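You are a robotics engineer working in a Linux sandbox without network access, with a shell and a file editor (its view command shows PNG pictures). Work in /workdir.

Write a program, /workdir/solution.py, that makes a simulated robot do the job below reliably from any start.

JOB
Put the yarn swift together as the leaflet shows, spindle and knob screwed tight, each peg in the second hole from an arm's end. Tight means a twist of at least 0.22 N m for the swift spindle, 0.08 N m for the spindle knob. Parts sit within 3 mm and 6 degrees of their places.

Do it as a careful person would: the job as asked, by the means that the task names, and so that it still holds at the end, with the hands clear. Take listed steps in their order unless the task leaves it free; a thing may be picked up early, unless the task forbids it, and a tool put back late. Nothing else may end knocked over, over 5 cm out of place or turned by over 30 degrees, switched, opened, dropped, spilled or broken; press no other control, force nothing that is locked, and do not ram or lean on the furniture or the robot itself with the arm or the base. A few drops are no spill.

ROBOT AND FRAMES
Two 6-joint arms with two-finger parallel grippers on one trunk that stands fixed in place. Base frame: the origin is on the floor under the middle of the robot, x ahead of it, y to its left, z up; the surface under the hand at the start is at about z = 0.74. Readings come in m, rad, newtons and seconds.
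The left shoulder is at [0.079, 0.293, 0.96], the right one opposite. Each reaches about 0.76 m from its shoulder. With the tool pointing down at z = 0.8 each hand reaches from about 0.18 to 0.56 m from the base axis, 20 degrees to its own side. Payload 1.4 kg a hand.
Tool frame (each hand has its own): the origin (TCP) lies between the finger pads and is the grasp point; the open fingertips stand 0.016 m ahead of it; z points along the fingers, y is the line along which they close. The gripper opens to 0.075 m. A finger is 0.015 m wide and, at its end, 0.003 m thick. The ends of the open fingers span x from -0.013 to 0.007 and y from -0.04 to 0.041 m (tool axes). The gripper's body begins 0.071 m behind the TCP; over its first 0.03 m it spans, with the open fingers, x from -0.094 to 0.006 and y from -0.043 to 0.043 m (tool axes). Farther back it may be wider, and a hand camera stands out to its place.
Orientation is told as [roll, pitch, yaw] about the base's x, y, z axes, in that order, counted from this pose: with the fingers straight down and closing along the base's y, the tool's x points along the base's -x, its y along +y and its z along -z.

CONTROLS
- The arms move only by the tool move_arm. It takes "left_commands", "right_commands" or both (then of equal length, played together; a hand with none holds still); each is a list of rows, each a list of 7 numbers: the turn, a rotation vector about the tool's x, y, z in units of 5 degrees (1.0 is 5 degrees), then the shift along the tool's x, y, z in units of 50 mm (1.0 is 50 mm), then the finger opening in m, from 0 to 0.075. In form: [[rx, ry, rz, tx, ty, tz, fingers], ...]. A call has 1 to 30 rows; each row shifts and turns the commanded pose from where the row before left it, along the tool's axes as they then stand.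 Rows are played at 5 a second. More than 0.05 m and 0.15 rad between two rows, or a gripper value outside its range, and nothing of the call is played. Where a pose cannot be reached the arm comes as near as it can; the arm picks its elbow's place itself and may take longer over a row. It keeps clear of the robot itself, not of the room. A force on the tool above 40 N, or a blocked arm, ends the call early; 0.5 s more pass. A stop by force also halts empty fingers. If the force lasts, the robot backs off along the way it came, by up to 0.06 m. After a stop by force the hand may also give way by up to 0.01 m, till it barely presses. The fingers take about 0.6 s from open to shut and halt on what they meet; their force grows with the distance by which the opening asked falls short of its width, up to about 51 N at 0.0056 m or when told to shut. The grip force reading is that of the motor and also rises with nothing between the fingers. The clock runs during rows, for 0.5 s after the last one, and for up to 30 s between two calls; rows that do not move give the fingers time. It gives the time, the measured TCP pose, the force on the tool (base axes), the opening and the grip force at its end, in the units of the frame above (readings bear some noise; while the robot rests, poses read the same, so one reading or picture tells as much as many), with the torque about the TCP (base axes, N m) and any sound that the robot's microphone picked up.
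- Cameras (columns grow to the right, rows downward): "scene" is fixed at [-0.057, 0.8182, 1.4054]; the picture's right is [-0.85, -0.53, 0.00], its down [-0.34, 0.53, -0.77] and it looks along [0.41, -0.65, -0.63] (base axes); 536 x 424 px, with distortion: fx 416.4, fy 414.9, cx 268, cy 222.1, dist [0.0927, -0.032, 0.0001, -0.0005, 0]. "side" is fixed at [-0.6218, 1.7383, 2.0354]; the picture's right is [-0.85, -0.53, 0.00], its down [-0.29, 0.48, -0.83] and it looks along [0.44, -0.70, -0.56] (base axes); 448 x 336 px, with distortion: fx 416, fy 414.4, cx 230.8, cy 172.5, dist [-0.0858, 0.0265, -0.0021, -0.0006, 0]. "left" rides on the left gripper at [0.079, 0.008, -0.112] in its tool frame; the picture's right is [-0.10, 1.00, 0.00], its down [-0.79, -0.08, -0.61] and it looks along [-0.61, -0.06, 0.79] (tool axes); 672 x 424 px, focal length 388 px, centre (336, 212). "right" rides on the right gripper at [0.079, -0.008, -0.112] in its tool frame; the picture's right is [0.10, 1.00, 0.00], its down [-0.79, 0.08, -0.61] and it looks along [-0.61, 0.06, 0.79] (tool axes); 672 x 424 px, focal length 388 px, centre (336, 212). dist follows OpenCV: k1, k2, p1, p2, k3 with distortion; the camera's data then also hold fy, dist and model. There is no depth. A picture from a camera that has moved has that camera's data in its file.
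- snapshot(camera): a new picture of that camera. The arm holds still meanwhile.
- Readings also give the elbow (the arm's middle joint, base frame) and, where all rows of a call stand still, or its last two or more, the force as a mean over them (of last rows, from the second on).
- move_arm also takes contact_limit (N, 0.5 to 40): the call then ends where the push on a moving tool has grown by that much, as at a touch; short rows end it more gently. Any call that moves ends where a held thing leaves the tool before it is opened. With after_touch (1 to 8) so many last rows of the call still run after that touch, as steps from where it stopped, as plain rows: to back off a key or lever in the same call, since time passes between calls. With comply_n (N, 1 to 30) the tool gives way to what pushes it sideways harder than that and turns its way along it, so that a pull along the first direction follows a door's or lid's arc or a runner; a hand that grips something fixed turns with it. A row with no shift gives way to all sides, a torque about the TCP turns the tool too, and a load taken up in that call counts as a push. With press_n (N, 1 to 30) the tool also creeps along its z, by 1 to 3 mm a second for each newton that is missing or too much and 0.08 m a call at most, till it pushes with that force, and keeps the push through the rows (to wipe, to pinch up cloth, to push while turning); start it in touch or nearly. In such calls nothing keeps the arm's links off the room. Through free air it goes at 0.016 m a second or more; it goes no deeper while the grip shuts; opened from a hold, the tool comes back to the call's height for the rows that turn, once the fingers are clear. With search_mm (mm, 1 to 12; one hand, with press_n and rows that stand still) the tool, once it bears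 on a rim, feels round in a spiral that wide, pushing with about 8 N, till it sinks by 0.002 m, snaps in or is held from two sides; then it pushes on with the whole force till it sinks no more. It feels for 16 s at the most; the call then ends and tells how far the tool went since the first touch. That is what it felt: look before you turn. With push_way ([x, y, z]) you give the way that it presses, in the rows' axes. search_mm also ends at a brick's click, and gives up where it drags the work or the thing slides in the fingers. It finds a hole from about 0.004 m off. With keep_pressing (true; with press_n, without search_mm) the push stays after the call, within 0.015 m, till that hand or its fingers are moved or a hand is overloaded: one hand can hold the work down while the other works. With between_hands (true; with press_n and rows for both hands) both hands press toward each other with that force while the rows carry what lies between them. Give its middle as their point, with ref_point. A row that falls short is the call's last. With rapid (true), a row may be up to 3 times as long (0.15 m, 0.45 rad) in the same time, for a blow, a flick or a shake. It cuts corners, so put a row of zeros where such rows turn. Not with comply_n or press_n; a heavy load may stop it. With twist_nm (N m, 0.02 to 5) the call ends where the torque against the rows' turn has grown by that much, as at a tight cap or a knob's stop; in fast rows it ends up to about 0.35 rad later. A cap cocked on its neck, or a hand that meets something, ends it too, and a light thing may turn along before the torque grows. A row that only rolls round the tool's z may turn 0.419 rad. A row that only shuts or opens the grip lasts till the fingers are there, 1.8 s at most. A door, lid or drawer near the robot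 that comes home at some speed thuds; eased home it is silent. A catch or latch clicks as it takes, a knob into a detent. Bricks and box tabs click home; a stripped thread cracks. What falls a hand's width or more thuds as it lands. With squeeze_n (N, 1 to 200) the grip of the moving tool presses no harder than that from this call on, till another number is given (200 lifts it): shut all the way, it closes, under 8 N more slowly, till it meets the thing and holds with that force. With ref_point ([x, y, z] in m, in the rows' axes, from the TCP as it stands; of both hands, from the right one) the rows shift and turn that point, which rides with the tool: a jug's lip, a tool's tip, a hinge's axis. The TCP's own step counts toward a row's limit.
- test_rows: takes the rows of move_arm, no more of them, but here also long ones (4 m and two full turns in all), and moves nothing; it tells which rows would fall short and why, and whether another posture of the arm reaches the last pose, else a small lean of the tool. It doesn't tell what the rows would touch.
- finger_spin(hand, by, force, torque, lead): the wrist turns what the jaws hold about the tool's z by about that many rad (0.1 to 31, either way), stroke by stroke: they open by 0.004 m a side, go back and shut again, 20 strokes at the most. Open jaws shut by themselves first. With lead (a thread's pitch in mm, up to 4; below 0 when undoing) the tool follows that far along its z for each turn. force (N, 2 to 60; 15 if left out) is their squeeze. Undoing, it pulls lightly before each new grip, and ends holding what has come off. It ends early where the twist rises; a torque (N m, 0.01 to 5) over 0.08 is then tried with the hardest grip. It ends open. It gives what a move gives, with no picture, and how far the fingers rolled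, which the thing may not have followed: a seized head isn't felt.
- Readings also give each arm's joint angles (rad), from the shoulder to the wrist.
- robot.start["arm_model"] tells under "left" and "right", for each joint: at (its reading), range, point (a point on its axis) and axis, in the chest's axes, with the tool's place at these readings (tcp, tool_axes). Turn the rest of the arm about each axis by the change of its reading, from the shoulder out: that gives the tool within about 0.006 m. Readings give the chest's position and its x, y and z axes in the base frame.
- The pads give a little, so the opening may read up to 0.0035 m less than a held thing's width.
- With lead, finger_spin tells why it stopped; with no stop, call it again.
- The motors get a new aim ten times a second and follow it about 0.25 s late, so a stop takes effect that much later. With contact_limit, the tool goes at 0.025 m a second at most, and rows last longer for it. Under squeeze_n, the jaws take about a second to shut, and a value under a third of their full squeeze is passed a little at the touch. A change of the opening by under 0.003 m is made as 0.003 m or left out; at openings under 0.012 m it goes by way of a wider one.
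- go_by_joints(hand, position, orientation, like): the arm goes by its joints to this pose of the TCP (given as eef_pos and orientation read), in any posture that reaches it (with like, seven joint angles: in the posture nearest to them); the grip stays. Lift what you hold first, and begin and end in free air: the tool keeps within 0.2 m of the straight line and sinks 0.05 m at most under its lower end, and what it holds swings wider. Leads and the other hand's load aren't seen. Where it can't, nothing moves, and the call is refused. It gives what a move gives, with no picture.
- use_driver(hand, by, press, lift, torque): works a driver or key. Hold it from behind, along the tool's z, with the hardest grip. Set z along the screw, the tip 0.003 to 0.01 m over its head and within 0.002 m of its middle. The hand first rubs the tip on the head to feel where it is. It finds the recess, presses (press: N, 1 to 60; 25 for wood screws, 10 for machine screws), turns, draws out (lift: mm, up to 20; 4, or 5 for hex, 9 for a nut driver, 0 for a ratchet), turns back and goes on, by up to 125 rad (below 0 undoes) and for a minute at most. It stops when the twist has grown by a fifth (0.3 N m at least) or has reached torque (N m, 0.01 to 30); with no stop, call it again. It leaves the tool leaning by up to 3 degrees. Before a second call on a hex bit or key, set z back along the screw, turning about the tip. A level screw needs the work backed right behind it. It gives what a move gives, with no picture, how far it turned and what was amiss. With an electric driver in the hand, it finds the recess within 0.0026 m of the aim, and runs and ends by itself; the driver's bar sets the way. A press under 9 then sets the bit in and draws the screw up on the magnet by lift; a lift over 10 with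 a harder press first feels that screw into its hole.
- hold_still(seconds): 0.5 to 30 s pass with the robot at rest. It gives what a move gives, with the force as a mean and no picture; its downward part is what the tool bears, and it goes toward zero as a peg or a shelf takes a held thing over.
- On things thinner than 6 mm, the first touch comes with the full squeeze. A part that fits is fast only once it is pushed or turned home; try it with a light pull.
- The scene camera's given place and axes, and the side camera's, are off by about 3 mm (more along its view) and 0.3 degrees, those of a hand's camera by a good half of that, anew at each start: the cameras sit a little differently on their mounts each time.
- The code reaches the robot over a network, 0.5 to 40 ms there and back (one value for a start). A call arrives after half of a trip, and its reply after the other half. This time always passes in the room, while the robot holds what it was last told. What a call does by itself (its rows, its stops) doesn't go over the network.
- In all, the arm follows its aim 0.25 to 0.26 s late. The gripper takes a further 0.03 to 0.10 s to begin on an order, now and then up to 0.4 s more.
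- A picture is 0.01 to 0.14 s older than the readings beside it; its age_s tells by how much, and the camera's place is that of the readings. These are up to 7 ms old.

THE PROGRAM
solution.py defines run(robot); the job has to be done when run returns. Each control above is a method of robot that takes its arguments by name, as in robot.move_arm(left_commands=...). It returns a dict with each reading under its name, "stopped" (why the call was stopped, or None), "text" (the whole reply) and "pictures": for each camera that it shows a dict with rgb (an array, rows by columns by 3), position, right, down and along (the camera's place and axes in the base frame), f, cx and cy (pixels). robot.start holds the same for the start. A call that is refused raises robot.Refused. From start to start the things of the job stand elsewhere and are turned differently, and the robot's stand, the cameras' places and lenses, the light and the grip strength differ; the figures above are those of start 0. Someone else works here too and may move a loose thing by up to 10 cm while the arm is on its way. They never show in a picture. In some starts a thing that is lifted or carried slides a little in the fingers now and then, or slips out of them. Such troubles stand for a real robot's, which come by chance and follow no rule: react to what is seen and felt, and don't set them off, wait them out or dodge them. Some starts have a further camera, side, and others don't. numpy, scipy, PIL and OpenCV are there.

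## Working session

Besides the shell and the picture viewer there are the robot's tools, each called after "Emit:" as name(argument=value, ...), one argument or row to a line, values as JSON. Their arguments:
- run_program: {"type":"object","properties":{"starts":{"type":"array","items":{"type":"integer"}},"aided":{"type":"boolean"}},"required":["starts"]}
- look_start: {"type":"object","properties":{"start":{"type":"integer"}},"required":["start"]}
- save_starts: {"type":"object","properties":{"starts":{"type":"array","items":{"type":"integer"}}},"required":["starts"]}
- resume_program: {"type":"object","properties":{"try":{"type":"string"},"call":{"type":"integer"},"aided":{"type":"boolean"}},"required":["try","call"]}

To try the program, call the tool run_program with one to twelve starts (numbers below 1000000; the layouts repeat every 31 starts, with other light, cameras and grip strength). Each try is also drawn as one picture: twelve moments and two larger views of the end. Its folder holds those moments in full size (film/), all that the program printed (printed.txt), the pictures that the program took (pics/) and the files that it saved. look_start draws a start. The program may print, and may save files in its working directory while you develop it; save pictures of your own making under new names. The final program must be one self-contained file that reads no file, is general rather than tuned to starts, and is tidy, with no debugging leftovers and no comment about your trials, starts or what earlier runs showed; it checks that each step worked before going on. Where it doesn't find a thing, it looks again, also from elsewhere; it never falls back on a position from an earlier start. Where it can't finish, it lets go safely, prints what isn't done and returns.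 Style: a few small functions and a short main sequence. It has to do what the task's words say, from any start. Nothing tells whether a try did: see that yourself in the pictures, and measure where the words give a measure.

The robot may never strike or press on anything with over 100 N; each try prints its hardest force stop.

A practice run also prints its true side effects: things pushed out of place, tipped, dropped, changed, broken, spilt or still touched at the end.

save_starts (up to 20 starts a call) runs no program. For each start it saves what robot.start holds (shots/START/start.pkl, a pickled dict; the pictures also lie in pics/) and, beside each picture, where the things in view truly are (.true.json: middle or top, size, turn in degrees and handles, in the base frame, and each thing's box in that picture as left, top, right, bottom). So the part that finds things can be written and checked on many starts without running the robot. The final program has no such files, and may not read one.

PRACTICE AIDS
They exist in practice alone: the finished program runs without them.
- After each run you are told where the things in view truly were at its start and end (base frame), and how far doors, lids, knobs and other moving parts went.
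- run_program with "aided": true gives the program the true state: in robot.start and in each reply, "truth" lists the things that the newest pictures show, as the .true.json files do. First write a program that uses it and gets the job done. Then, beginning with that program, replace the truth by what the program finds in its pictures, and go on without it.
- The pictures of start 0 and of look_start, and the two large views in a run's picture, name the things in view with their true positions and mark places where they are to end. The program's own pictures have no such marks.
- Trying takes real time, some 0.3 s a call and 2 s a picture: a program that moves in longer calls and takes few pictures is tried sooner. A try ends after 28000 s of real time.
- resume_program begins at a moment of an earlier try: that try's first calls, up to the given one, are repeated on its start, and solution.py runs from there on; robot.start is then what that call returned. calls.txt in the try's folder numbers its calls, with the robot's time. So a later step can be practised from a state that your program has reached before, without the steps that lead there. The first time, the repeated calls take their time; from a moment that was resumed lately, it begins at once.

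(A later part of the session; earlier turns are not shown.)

Emit:
run_program(
  starts=[1005,1008,1010,1011,1013,1014,1018,1020,1021,1022,1023,1029],
)

```text
start 1005: the program ran to its end; ended at 687 s after 490 calls; force stops 0; side effects: none; picture: runs/046_start1005/film.png
truly, at the start (base frame, m): lower swift foot middle [0.429, 0.232, 0.752], turned -4.0 degrees; upper swift foot middle [0.429, 0.414, 0.752], turned 57.0 degrees; bearing ring middle [0.269, -0.146, 0.745], turned 158.0 degrees; swift arm middle [0.229, 0.467, 0.748], turned -97.0 degrees; swift arm middle [0.354, -0.017, 0.748], turned -96.0 degrees; yarn peg middle [0.491, -0.099, 0.805], turned -86.0 degrees; yarn peg middle [0.547, -0.095, 0.805], turned -86.0 degrees; yarn peg middle [0.495, -0.154, 0.805], turned -86.0 degrees; yarn peg middle [0.551, -0.15, 0.805], turned -86.0 degrees; swift spindle middle [0.556, 0.116, 0.757], turned -120.0 degrees; spindle knob middle [0.44, 0.094, 0.751], turned 44.0 degrees; red t-shirt middle [0.395, -0.619, 0.742], its own corners (two of the hem, then the upper outer ends) [[0.178, -0.487, 0.742], [0.204, -0.787, 0.743], [0.516, -0.84, 0.743], [0.476, -0.381, 0.743]], the middle of its top edge [0.574, -0.604, 0.742], 100% lying open
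truly, at the end (base frame, m): lower swift foot middle [0.41, 0.246, 0.752], turned 45.0 degrees; upper swift foot middle [0.41, 0.246, 0.752], turned -45.0 degrees; bearing ring middle [0.41, 0.246, 0.801], turned -48.0 degrees; swift arm middle [0.41, 0.246, 0.814], turned 137.0 degrees; swift arm middle [0.41, 0.245, 0.814], turned -134.0 degrees; yarn peg middle [0.512, 0.149, 0.857], turned -103.0 degrees; yarn peg middle [0.507, 0.347, 0.857], turned 13.0 degrees; yarn peg middle [0.313, 0.144, 0.857], turned -123.0 degrees; yarn peg middle [0.308, 0.342, 0.857], turned -88.0 degrees; swift spindle middle [0.41, 0.246, 0.789], turned 85.0 degrees; spindle knob middle [0.41, 0.246, 0.835], turned -149.0 degrees; red t-shirt middle [0.395, -0.619, 0.742], its own corners (two of the hem, then the upper outer ends) [[0.178, -0.487, 0.742], [0.204, -0.787, 0.743], [0.516, -0.84, 0.743], [0.476, -0.381, 0.743]], the middle of its top edge [0.574, -0.604, 0.742], 100% lying open
The yarn swift is together.

start 1008: the program ran to its end; ended at 625 s after 459 calls; force stops 0; side effects: none; picture: runs/046_start1008/film.png
truly, at the start (base frame, m): lower swift foot middle [0.564, 0.101, 0.752], turned -13.0 degrees; upper swift foot middle [0.564, 0.334, 0.752], turned -180.0 degrees; bearing ring middle [0.328, 0.217, 0.745], turned -84.0 degrees; swift arm middle [0.388, 0.327, 0.748], turned -89.0 degrees; swift arm middle [0.341, -0.126, 0.748], turned -91.0 degrees; yarn peg middle [0.46, -0.196, 0.805], turned -79.0 degrees; yarn peg middle [0.515, -0.185, 0.805], turned -79.0 degrees; yarn peg middle [0.47, -0.25, 0.805], turned -79.0 degrees; yarn peg middle [0.525, -0.239, 0.805], turned -79.0 degrees; swift spindle middle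 [0.58, -0.083, 0.758], turned 5.0 degrees; spindle knob middle [0.561, -0.011, 0.751], turned -33.0 degrees; peg block middle [0.484, -0.176, 0.755], turned -79.0 degrees
truly, at the end (base frame, m): lower swift foot middle [0.437, 0.164, 0.752], turned 16.0 degrees; upper swift foot middle [0.437, 0.164, 0.752], turned 106.0 degrees; bearing ring middle [0.437, 0.164, 0.801], turned 156.0 degrees; swift arm middle [0.437, 0.164, 0.814], turned -71.0 degrees; swift arm middle [0.437, 0.164, 0.814], turned 19.0 degrees; yarn peg middle [0.57, 0.209, 0.857], turned -85.0 degrees; yarn peg middle [0.391, 0.296, 0.857], turned -102.0 degrees; yarn peg middle [0.305, 0.118, 0.857], turned -12.0 degrees; yarn peg middle [0.483, 0.031, 0.857], turned -103.0 degrees; swift spindle middle [0.437, 0.164, 0.789], turned 8.0 degrees; spindle knob middle [0.437, 0.164, 0.835], turned 102.0 degrees; red t-shirt middle [0.495, -0.719, 0.742], its own corners (two of the hem, then the upper outer ends) [[0.278, -0.587, 0.742], [0.304, -0.887, 0.743], [0.616, -0.94, 0.743], [0.576, -0.481, 0.743]], the middle of its top edge [0.675, -0.704, 0.742], 100% lying open
The yarn swift is together.

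start 1010: the program ran to its end; ended at 694 s after 523 calls; force stops 0; side effects: none; picture: runs/046_start1010/film.png
truly, at the start (base frame, m): lower swift foot middle [0.357, 0.18, 0.752], turned -2.0 degrees; upper swift foot middle [0.417, 0.399, 0.752], turned -57.0 degrees; bearing ring middle [0.495, -0.162, 0.745], turned 56.0 degrees; swift arm middle [0.234, 0.445, 0.748], turned -102.0 degrees; swift arm middle [0.272, -0.103, 0.748], turned -81.0 degrees; yarn peg middle [0.364, -0.151, 0.805], turned -92.0 degrees; yarn peg middle [0.42, -0.153, 0.805], turned -92.0 degrees; yarn peg middle [0.362, -0.206, 0.805], turned -92.0 degrees; yarn peg middle [0.418, -0.208, 0.805], turned -92.0 degrees; swift spindle middle [0.485, -0.032, 0.757], turned 153.0 degrees; spindle knob middle [0.474, 0.078, 0.751], turned -2.0 degrees; peg block middle [0.393, -0.137, 0.755], turned -92.0 degrees
truly, at the end (base frame, m): lower swift foot middle [0.394, 0.203, 0.752], turned -1.0 degrees; upper swift foot middle [0.395, 0.202, 0.752], turned -91.0 degrees; bearing ring middle [0.394, 0.202, 0.801], turned 27.0 degrees; swift arm middle [0.394, 0.202, 0.814], turned 86.0 degrees; swift arm middle [0.394, 0.202, 0.814], turned -4.0 degrees; yarn peg middle [0.534, 0.194, 0.857], turned -90.0 degrees; yarn peg middle [0.255, 0.211, 0.857], turned -102.0 degrees; yarn peg middle [0.386, 0.062, 0.857], turned -124.0 degrees; yarn peg middle [0.403, 0.342, 0.857], turned -79.0 degrees; swift spindle middle [0.394, 0.203, 0.789], turned -119.0 degrees; spindle knob middle [0.394, 0.203, 0.835], turned 98.0 degrees; red t-shirt middle [0.395, -0.67, 0.742], its own corners (two of the hem, then the upper outer ends) [[0.177, -0.537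, 0.742], [0.204, -0.837, 0.743], [0.516, -0.89, 0.743], [0.475, -0.431, 0.743]], the middle of its top edge [0.574, -0.654, 0.742], 100% lying open
the lower foot is not where it was; trying again
The yarn swift is together.

start 1011: the program ran to its end; ended at 1278 s after 820 calls; force stops 0; side effects: swift peg1 on the floor; swift peg2 on the floor; picture: runs/046_start1011/film.png
truly, at the start (base frame, m): lower swift foot middle [0.498, 0.132, 0.752], turned -4.0 degrees; upper swift foot middle [0.504, 0.338, 0.752], turned -102.0 degrees; bearing ring middle [0.294, 0.139, 0.745], turned -146.0 degrees; swift arm middle [0.292, 0.376, 0.748], turned -82.0 degrees; swift arm middle [0.289, -0.118, 0.748], turned -78.0 degrees; yarn peg middle [0.558, -0.139, 0.805], turned -79.0 degrees; yarn peg middle [0.612, -0.128, 0.805], turned -79.0 degrees; yarn peg middle [0.568, -0.193, 0.805], turned -79.0 degrees; yarn peg middle [0.623, -0.182, 0.805], turned -79.0 degrees; swift spindle middle [0.612, 0.019, 0.757], turned 34.0 degrees; spindle knob middle [0.507, 0.041, 0.751], turned -15.0 degrees; peg block middle [0.582, -0.118, 0.755], turned -79.0 degrees
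truly, at the end (base frame, m): lower swift foot middle [0.381, 0.187, 0.752], turned 73.0 degrees; upper swift foot middle [0.381, 0.187, 0.752], turned 164.0 degrees; bearing ring middle [0.381, 0.188, 0.801], turned -106.0 degrees; swift arm middle [0.38, 0.187, 0.814], turned -167.0 degrees; swift arm middle [0.38, 0.187, 0.814], turned -76.0 degrees; yarn peg middle [0.206, 0.275, 0.008], turned -121.0 degrees; yarn peg middle [0.303, 0.159, 0.008], turned -61.0 degrees; yarn peg middle [0.408, 0.084, 0.829], turned 11.0 degrees; yarn peg middle [0.517, 0.219, 0.857], turned 117.0 degrees; swift spindle middle [0.381, 0.187, 0.789], turned -100.0 degrees; spindle knob middle [0.381, 0.187, 0.835], turned 178.0 degrees; red t-shirt middle [0.445, -0.72, 0.742], its own corners (two of the hem, then the upper outer ends) [[0.227, -0.587, 0.742], [0.254, -0.887, 0.743], [0.566, -0.94, 0.743], [0.525, -0.481, 0.743]], the middle of its top edge [0.624, -0.704, 0.742], 100% lying open
the peg does not sit as it should; trying again
the peg does not sit as it should; trying again
the peg does not sit as it should; trying again
the peg does not sit as it should; trying again
the peg can't be brought to its place; trying again
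the peg can't be brought to its place; trying again
the peg can't be brought to its place; trying again
the peg can't be brought to its place; trying again
the peg can't be brought to its place; trying again
the peg can't be brought to its place; trying again
the peg can't be brought to its place; trying again
the peg can't be brought to its place; trying again
the peg can't be brought to its place; trying again
Not done: setting peg 2, setting peg 3, setting peg 4, squaring the arms up

start 1013: the program ran to its end; ended at 688 s after 475 calls; force stops 0; side effects: none; picture: runs/046_start1013/film.png
truly, at the start (base frame, m): lower swift foot middle [0.372, 0.103, 0.752], turned 2.0 degrees; upper swift foot middle [0.361, 0.341, 0.752], turned -96.0 degrees; bearing ring middle [0.497, 0.265, 0.745], turned -18.0 degrees; swift arm middle [0.258, 0.368, 0.748], turned 90.0 degrees; swift arm middle [0.292, -0.158, 0.748], turned -73.0 degrees; yarn peg middle [0.426, -0.231, 0.805], turned -93.0 degrees; yarn peg middle [0.482, -0.233, 0.805], turned -93.0 degrees; yarn peg middle [0.424, -0.286, 0.805], turned -93.0 degrees; yarn peg middle [0.48, -0.288, 0.805], turned -93.0 degrees; swift spindle middle [0.541, -0.116, 0.757], turned 103.0 degrees; spindle knob middle [0.474, -0.012, 0.751], turned -146.0 degrees; peg block middle [0.455, -0.217, 0.755], turned -93.0 degrees; leaflet middle [0.717, 0.156, 0.873], turned -89.0 degrees
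truly, at the end (base frame, m): lower swift foot middle [0.4, 0.095, 0.752], turned -13.0 degrees; upper swift foot middle [0.4, 0.094, 0.752], turned 77.0 degrees; bearing ring middle [0.4, 0.094, 0.801], turned 179.0 degrees; swift arm middle [0.4, 0.094, 0.814], turned -102.0 degrees; swift arm middle [0.4, 0.094, 0.814], turned -12.0 degrees; yarn peg middle [0.372, -0.043, 0.857], turned -149.0 degrees; yarn peg middle [0.537, 0.066, 0.857], turned -1.0 degrees; yarn peg middle [0.262, 0.122, 0.857], turned -26.0 degrees; yarn peg middle [0.428, 0.232, 0.857], turned -100.0 degrees; swift spindle middle [0.4, 0.095, 0.789], turned -160.0 degrees; spindle knob middle [0.4, 0.095, 0.835], turned -11.0 degrees; red t-shirt middle [0.395, -0.77, 0.742], its own corners (two of the hem, then the upper outer ends) [[0.177, -0.637, 0.742], [0.204, -0.937, 0.743], [0.516, -0.99, 0.743], [0.475, -0.531, 0.743]], the middle of its top edge [0.574, -0.754, 0.742], 100% lying open
The yarn swift is together.

start 1014: the program ran to its end; ended at 638 s after 483 calls; force stops 0; side effects: none; picture: runs/046_start1014/film.png
truly, at the start (base frame, m): lower swift foot middle [0.489, 0.273, 0.752], turned -1.0 degrees; upper swift foot middle [0.508, 0.505, 0.752], turned 144.0 degrees; bearing ring middle [0.235, 0.166, 0.745], turned -32.0 degrees; swift arm middle [0.297, 0.531, 0.748], turned -94.0 degrees; swift arm middle [0.329, 0.031, 0.748], turned -81.0 degrees; yarn peg middle [0.456, -0.015, 0.805], turned -76.0 degrees; yarn peg middle [0.51, -0.002, 0.805], turned -76.0 degrees; yarn peg middle [0.469, -0.068, 0.805], turned -76.0 degrees; yarn peg middle [0.523, -0.055, 0.805], turned -76.0 degrees; swift spindle middle [0.543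, 0.159, 0.757], turned 152.0 degrees; spindle knob middle [0.477, 0.186, 0.751], turned -76.0 degrees; red t-shirt middle [0.445, -0.57, 0.742], its own corners (two of the hem, then the upper outer ends) [[0.227, -0.437, 0.742], [0.254, -0.737, 0.743], [0.566, -0.79, 0.743], [0.525, -0.331, 0.743]], the middle of its top edge [0.624, -0.554, 0.742], 100% lying open; peg block middle [0.48, 0.006, 0.755], turned -76.0 degrees
truly, at the end (base frame, m): lower swift foot middle [0.405, 0.284, 0.752], turned -5.0 degrees; upper swift foot middle [0.405, 0.284, 0.752], turned 86.0 degrees; bearing ring middle [0.405, 0.284, 0.801], turned -140.0 degrees; swift arm middle [0.405, 0.284, 0.814], turned -95.0 degrees; swift arm middle [0.405, 0.284, 0.814], turned -5.0 degrees; yarn peg middle [0.418, 0.424, 0.857], turned -2.0 degrees; yarn peg middle [0.545, 0.272, 0.857], turned -64.0 degrees; yarn peg middle [0.393, 0.145, 0.857], turned -141.0 degrees; yarn peg middle [0.266, 0.297, 0.857], turned -96.0 degrees; swift spindle middle [0.405, 0.284, 0.789], turned 79.0 degrees; spindle knob middle [0.405, 0.284, 0.835], turned 24.0 degrees; red t-shirt middle [0.445, -0.57, 0.742], its own corners (two of the hem, then the upper outer ends) [[0.227, -0.437, 0.742], [0.254, -0.737, 0.743], [0.566, -0.79, 0.743], [0.525, -0.331, 0.743]], the middle of its top edge [0.624, -0.554, 0.742], 100% lying open
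The yarn swift is together.

start 1018: the program ran to its end; ended at 734 s after 535 calls; force stops 0; side effects: none; picture: runs/046_start1018/film.png
truly, at the start (base frame, m): lower swift foot middle [0.456, 0.285, 0.752], turned 24.0 degrees; upper swift foot middle [0.413, 0.61, 0.752], turned -120.0 degrees; bearing ring middle [0.416, 0.433, 0.745], turned 80.0 degrees; swift arm middle [0.237, 0.549, 0.748], turned -79.0 degrees; swift arm middle [0.253, 0.017, 0.748], turned -87.0 degrees; yarn peg middle [0.378, 0.016, 0.805], turned -75.0 degrees; yarn peg middle [0.432, 0.03, 0.805], turned -75.0 degrees; yarn peg middle [0.392, -0.037, 0.805], turned -75.0 degrees; yarn peg middle [0.446, -0.023, 0.805], turned -75.0 degrees; swift spindle middle [0.443, 0.148, 0.757], turned 164.0 degrees; spindle knob middle [0.528, 0.114, 0.751], turned 81.0 degrees; red t-shirt middle [0.395, -0.569, 0.742], its own corners (two of the hem, then the upper outer ends) [[0.178, -0.437, 0.742], [0.204, -0.737, 0.743], [0.516, -0.79, 0.743], [0.476, -0.331, 0.743]], the middle of its top edge [0.574, -0.554, 0.742], 100% lying open
truly, at the end (base frame, m): lower swift foot middle [0.387, 0.336, 0.752], turned 11.0 degrees; upper swift foot middle [0.387, 0.336, 0.752], turned 102.0 degrees; bearing ring middle [0.387, 0.336, 0.801], turned 63.0 degrees; swift arm middle [0.387, 0.336, 0.814], turned -83.0 degrees; swift arm middle [0.387, 0.336, 0.814], turned -173.0 degrees; yarn peg middle [0.377, 0.015, 0.805], turned -74.0 degrees; yarn peg middle [0.431, 0.03, 0.805], turned -74.0 degrees; yarn peg middle [0.392, -0.038, 0.805], turned -74.0 degrees; yarn peg middle [0.446, -0.023, 0.805], turned -74.0 degrees; swift spindle middle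 [0.387, 0.336, 0.789], turned 39.0 degrees; spindle knob middle [0.387, 0.336, 0.835], turned 91.0 degrees; red t-shirt middle [0.395, -0.569, 0.742], its own corners (two of the hem, then the upper outer ends) [[0.178, -0.437, 0.742], [0.204, -0.737, 0.743], [0.516, -0.79, 0.743], [0.476, -0.331, 0.743]], the middle of its top edge [0.574, -0.554, 0.742], 100% lying open
the peg is not where it was; trying again
the peg is not where it was; trying again
the peg is not where it was; trying again
the peg is not where it was; trying again
the peg is not where it was; trying again
the peg can't be brought to its place; trying again
the peg can't be brought to its place; trying again
the peg can't be brought to its place; trying again
the peg can't be brought to its place; trying again
Not done: setting peg 1, setting peg 2, setting peg 3, setting peg 4, squaring the arms up

start 1020: the program ran to its end; ended at 711 s after 519 calls; force stops 0; side effects: none; picture: runs/046_start1020/film.png
truly, at the start (base frame, m): lower swift foot middle [0.302, 0.288, 0.752], turned -87.0 degrees; upper swift foot middle [0.531, 0.366, 0.752], turned -130.0 degrees; bearing ring middle [0.552, 0.204, 0.745], turned 65.0 degrees; swift arm middle [0.373, 0.401, 0.748], turned -91.0 degrees; swift arm middle [0.347, -0.125, 0.748], turned -76.0 degrees; yarn peg middle [0.458, -0.1, 0.805], turned -86.0 degrees; yarn peg middle [0.514, -0.097, 0.805], turned -86.0 degrees; yarn peg middle [0.461, -0.155, 0.805], turned -86.0 degrees; yarn peg middle [0.517, -0.151, 0.805], turned -86.0 degrees; swift spindle middle [0.603, -0.075, 0.757], turned 88.0 degrees; spindle knob middle [0.6, 0.074, 0.751], turned 174.0 degrees; peg block middle [0.485, -0.083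, 0.755], turned -86.0 degrees; red t-shirt middle [0.495, -0.719, 0.742], its own corners (two of the hem, then the upper outer ends) [[0.278, -0.587, 0.742], [0.304, -0.887, 0.743], [0.616, -0.94, 0.743], [0.576, -0.481, 0.743]], the middle of its top edge [0.675, -0.704, 0.742], 100% lying open
truly, at the end (base frame, m): lower swift foot middle [0.399, 0.208, 0.752], turned -62.0 degrees; upper swift foot middle [0.399, 0.208, 0.752], turned -152.0 degrees; bearing ring middle [0.399, 0.208, 0.801], turned -138.0 degrees; swift arm middle [0.399, 0.208, 0.814], turned -152.0 degrees; swift arm middle [0.399, 0.208, 0.814], turned -62.0 degrees; yarn peg middle [0.276, 0.141, 0.857], turned -62.0 degrees; yarn peg middle [0.522, 0.274, 0.857], turned -104.0 degrees; yarn peg middle [0.465, 0.084, 0.857], turned -95.0 degrees; yarn peg middle [0.332, 0.331, 0.857], turned -104.0 degrees; swift spindle middle [0.399, 0.208, 0.789], turned 62.0 degrees; spindle knob middle [0.399, 0.208, 0.835], turned -68.0 degrees; red t-shirt middle [0.495, -0.719, 0.742], its own corners (two of the hem, then the upper outer ends) [[0.278, -0.587, 0.742], [0.304, -0.887, 0.743], [0.616, -0.94, 0.743], [0.576, -0.481, 0.743]], the middle of its top edge [0.675, -0.704, 0.742], 100% lying open
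The yarn swift is together.

start 1021: the program ran to its end; ended at 833 s after 591 calls; force stops 0; side effects: none; picture: runs/046_start1021/film.png
truly, at the start (base frame, m): lower swift foot middle [0.407, 0.189, 0.752], turned 92.0 degrees; upper swift foot middle [0.6, 0.354, 0.752], turned -96.0 degrees; bearing ring middle [0.486, 0.014, 0.745], turned -28.0 degrees; swift arm middle [0.316, 0.379, 0.748], turned -97.0 degrees; swift arm middle [0.315, -0.115, 0.748], turned -94.0 degrees; yarn peg middle [0.488, -0.209, 0.805], turned -76.0 degrees; yarn peg middle [0.542, -0.196, 0.805], turned -76.0 degrees; yarn peg middle [0.501, -0.262, 0.805], turned -76.0 degrees; yarn peg middle [0.556, -0.249, 0.805], turned -76.0 degrees; swift spindle middle [0.591, -0.002, 0.757], turned -18.0 degrees; spindle knob middle [0.555, 0.155, 0.751], turned 57.0 degrees; red t-shirt middle [0.445, -0.72, 0.742], its own corners (two of the hem, then the upper outer ends) [[0.227, -0.587, 0.742], [0.254, -0.887, 0.743], [0.566, -0.94, 0.743], [0.525, -0.481, 0.743]], the middle of its top edge [0.624, -0.704, 0.742], 100% lying open; peg block middle [0.512, -0.188, 0.755], turned -76.0 degrees
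truly, at the end (base frame, m): lower swift foot middle [0.395, 0.202, 0.752], turned -150.0 degrees; upper swift foot middle [0.395, 0.202, 0.752], turned 120.0 degrees; bearing ring middle [0.395, 0.202, 0.801], turned -73.0 degrees; swift arm middle [0.395, 0.202, 0.814], turned -63.0 degrees; swift arm middle [0.395, 0.202, 0.814], turned -153.0 degrees; yarn peg middle [0.521, 0.264, 0.857], turned -141.0 degrees; yarn peg middle [0.333, 0.327, 0.857], turned 175.0 degrees; yarn peg middle [0.27, 0.139, 0.857], turned -4.0 degrees; yarn peg middle [0.458, 0.077, 0.857], turned -20.0 degrees; swift spindle middle [0.395, 0.202, 0.789], turned 52.0 degrees; spindle knob middle [0.395, 0.202, 0.835], turned 146.0 degrees; red t-shirt middle [0.445, -0.72, 0.742], its own corners (two of the hem, then the upper outer ends) [[0.227, -0.587, 0.742], [0.254, -0.887, 0.743], [0.566, -0.94, 0.743], [0.525, -0.481, 0.743]], the middle of its top edge [0.624, -0.704, 0.742], 100% lying open
the lower foot is not where it was; trying again
The yarn swift is together.

start 1022: the program ran to its end; ended at 816 s after 598 calls; force stops 0; side effects: none; picture: runs/046_start1022/film.png
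truly, at the start (base frame, m): lower swift foot middle [0.47, 0.232, 0.752], turned 4.0 degrees; upper swift foot middle [0.482, 0.44, 0.752], turned -85.0 degrees; bearing ring middle [0.561, 0.485, 0.745], turned 19.0 degrees; swift arm middle [0.366, 0.494, 0.748], turned -84.0 degrees; swift arm middle [0.299, -0.021, 0.748], turned -96.0 degrees; yarn peg middle [0.497, -0.1, 0.805], turned -115.0 degrees; yarn peg middle [0.548, -0.124, 0.805], turned -115.0 degrees; yarn peg middle [0.473, -0.15, 0.805], turned -115.0 degrees; yarn peg middle [0.524, -0.174, 0.805], turned -115.0 degrees; swift spindle middle [0.642, 0.108, 0.757], turned -16.0 degrees; spindle knob middle [0.505, 0.093, 0.751], turned 174.0 degrees; red t-shirt middle [0.495, -0.62, 0.742], its own corners (two of the hem, then the upper outer ends) [[0.277, -0.487, 0.742], [0.304, -0.787, 0.743], [0.616, -0.84, 0.743], [0.575, -0.381, 0.743]], the middle of its top edge [0.674, -0.604, 0.742], 100% lying open; peg block middle [0.529, -0.099, 0.755], turned -115.0 degrees
truly, at the end (base frame, m): lower swift foot middle [0.465, 0.196, 0.752], turned -17.0 degrees; upper swift foot middle [0.465, 0.196, 0.752], turned -106.0 degrees; bearing ring middle [0.465, 0.196, 0.801], turned -10.0 degrees; swift arm middle [0.465, 0.196, 0.814], turned -104.0 degrees; swift arm middle [0.465, 0.196, 0.814], turned -15.0 degrees; yarn peg middle [0.499, 0.332, 0.857], turned -101.0 degrees; yarn peg middle [0.6, 0.16, 0.857], turned -116.0 degrees; yarn peg middle [0.43, 0.061, 0.857], turned -70.0 degrees; yarn peg middle [0.329, 0.232, 0.857], turned -104.0 degrees; swift spindle middle [0.465, 0.196, 0.789], turned -137.0 degrees; spindle knob middle [0.465, 0.196, 0.835], turned 37.0 degrees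; red t-shirt middle [0.495, -0.62, 0.742], its own corners (two of the hem, then the upper outer ends) [[0.277, -0.487, 0.742], [0.304, -0.787, 0.743], [0.616, -0.84, 0.743], [0.575, -0.381, 0.743]], the middle of its top edge [0.674, -0.604, 0.742], 100% lying open
The yarn swift is together.

start 1023: the program ran to its end; ended at 727 s after 568 calls; force stops 0; side effects: none; picture: runs/046_start1023/film.png
truly, at the start (base frame, m): lower swift foot middle [0.457, 0.128, 0.752], turned -178.0 degrees; upper swift foot middle [0.398, 0.408, 0.752], turned 114.0 degrees; bearing ring middle [0.365, 0.224, 0.745], turned 70.0 degrees; swift arm middle [0.223, 0.357, 0.748], turned 88.0 degrees; swift arm middle [0.238, -0.128, 0.748], turned -103.0 degrees; yarn peg middle [0.376, -0.072, 0.805], turned -92.0 degrees; yarn peg middle [0.432, -0.074, 0.805], turned -92.0 degrees; yarn peg middle [0.374, -0.127, 0.805], turned -92.0 degrees; yarn peg middle [0.429, -0.129, 0.805], turned -92.0 degrees; swift spindle middle [0.435, -0.005, 0.795], turned -92.0 degrees; spindle knob middle [0.522, 0.011, 0.751], turned -37.0 degrees; peg block middle [0.404, -0.058, 0.755], turned -92.0 degrees; red t-shirt middle [0.395, -0.72, 0.742], its own corners (two of the hem, then the upper outer ends) [[0.177, -0.587, 0.742], [0.204, -0.887, 0.743], [0.516, -0.94, 0.743], [0.475, -0.481, 0.743]], the middle of its top edge [0.574, -0.704, 0.742], 100% lying open; leaflet middle [0.734, 0.13, 0.873], turned -90.0 degrees
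truly, at the end (base frame, m): lower swift foot middle [0.397, 0.205, 0.752], turned 180.0 degrees; upper swift foot middle [0.397, 0.205, 0.752], turned 90.0 degrees; bearing ring middle [0.397, 0.205, 0.801], turned -37.0 degrees; swift arm middle [0.397, 0.205, 0.814], turned -93.0 degrees; swift arm middle [0.397, 0.206, 0.814], turned -3.0 degrees; yarn peg middle [0.389, 0.066, 0.857], turned -64.0 degrees; yarn peg middle [0.537, 0.199, 0.857], turned -78.0 degrees; yarn peg middle [0.405, 0.345, 0.857], turned -34.0 degrees; yarn peg middle [0.257, 0.212, 0.857], turned -120.0 degrees; swift spindle middle [0.397, 0.205, 0.789], turned -24.0 degrees; spindle knob middle [0.397, 0.205, 0.835], turned 70.0 degrees; red t-shirt middle [0.395, -0.72, 0.742], its own corners (two of the hem, then the upper outer ends) [[0.177, -0.587, 0.742], [0.204, -0.887, 0.743], [0.516, -0.94, 0.743], [0.475, -0.481, 0.743]], the middle of its top edge [0.574, -0.704, 0.742], 100% lying open
The yarn swift is together.

start 1029: the program ran to its end; ended at 843 s after 601 calls; force stops 0; side effects: none; picture: runs/046_start1029/film.png
truly, at the start (base frame, m): lower swift foot middle [0.506, 0.175, 0.752], turned -1.0 degrees; upper swift foot middle [0.502, 0.45, 0.752], turned 135.0 degrees; bearing ring middle [0.238, 0.278, 0.745], turned -24.0 degrees; swift arm middle [0.327, 0.327, 0.748], turned -88.0 degrees; swift arm middle [0.269, -0.122, 0.748], turned -89.0 degrees; yarn peg middle [0.497, -0.222, 0.805], turned -63.0 degrees; yarn peg middle [0.547, -0.197, 0.805], turned -63.0 degrees; yarn peg middle [0.522, -0.271, 0.805], turned -63.0 degrees; yarn peg middle [0.572, -0.246, 0.805], turned -63.0 degrees; swift spindle middle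 [0.495, -0.076, 0.757], turned -12.0 degrees; spindle knob middle [0.544, -0.025, 0.751], turned 13.0 degrees; red t-shirt middle [0.445, -0.719, 0.742], its own corners (two of the hem, then the upper outer ends) [[0.228, -0.587, 0.742], [0.254, -0.887, 0.743], [0.566, -0.94, 0.743], [0.526, -0.481, 0.743]], the middle of its top edge [0.625, -0.704, 0.742], 100% lying open; peg block middle [0.516, -0.196, 0.755], turned -63.0 degrees
truly, at the end (base frame, m): lower swift foot middle [0.41, 0.116, 0.752], turned -26.0 degrees; upper swift foot middle [0.41, 0.116, 0.752], turned 64.0 degrees; bearing ring middle [0.41, 0.116, 0.801], turned -6.0 degrees; swift arm middle [0.411, 0.116, 0.814], turned 64.0 degrees; swift arm middle [0.411, 0.116, 0.814], turned 154.0 degrees; yarn peg middle [0.537, 0.055, 0.857], turned -147.0 degrees; yarn peg middle [0.285, 0.177, 0.857], turned 165.0 degrees; yarn peg middle [0.471, 0.242, 0.857], turned -174.0 degrees; yarn peg middle [0.35, -0.01, 0.857], turned -101.0 degrees; swift spindle middle [0.41, 0.116, 0.789], turned 41.0 degrees; spindle knob middle [0.41, 0.116, 0.835], turned 46.0 degrees; red t-shirt middle [0.445, -0.719, 0.742], its own corners (two of the hem, then the upper outer ends) [[0.228, -0.587, 0.742], [0.254, -0.887, 0.743], [0.566, -0.94, 0.743], [0.526, -0.481, 0.743]], the middle of its top edge [0.625, -0.704, 0.742], 100% lying open
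The yarn swift is together.
```

```bash
cd /workdir; md5sum solution.py; ls runs | tail -15; cat runs/046_start1018/printed.txt; ls runs/046_start1018 runs/046_start1018/film; ls runs/046_start1018/pics | wc -l
```

```text
d30a78ee7d70b42bd52c258467faafd7  solution.py
043_start403
044_start408
045_start412
046_start1005
046_start1008
046_start1010
046_start1011
046_start1013
046_start1014
046_start1018
046_start1020
046_start1021
046_start1022
046_start1023
046_start1029
the peg is not where it was; trying again
the peg is not where it was; trying again
the peg is not where it was; trying again
the peg is not where it was; trying again
the peg is not where it was; trying again
the peg can't be brought to its place; trying again
the peg can't be brought to its place; trying again
the peg can't be brought to its place; trying again
the peg can't be brought to its place; trying again
Not done: setting peg 1, setting peg 2, setting peg 3, setting peg 4, squaring the arms up
runs/046_start1018:
calls.txt
film
film.png
pics
printed.txt
solution.py

runs/046_start1018/film:
00_0s.png
01_41s.png
02_75s.png
03_102s.png
04_137s.png
05_180s.png
06_241s.png
07_300s.png
08_378s.png
09_475s.png
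10_618s.png
11_734s.png
298
```

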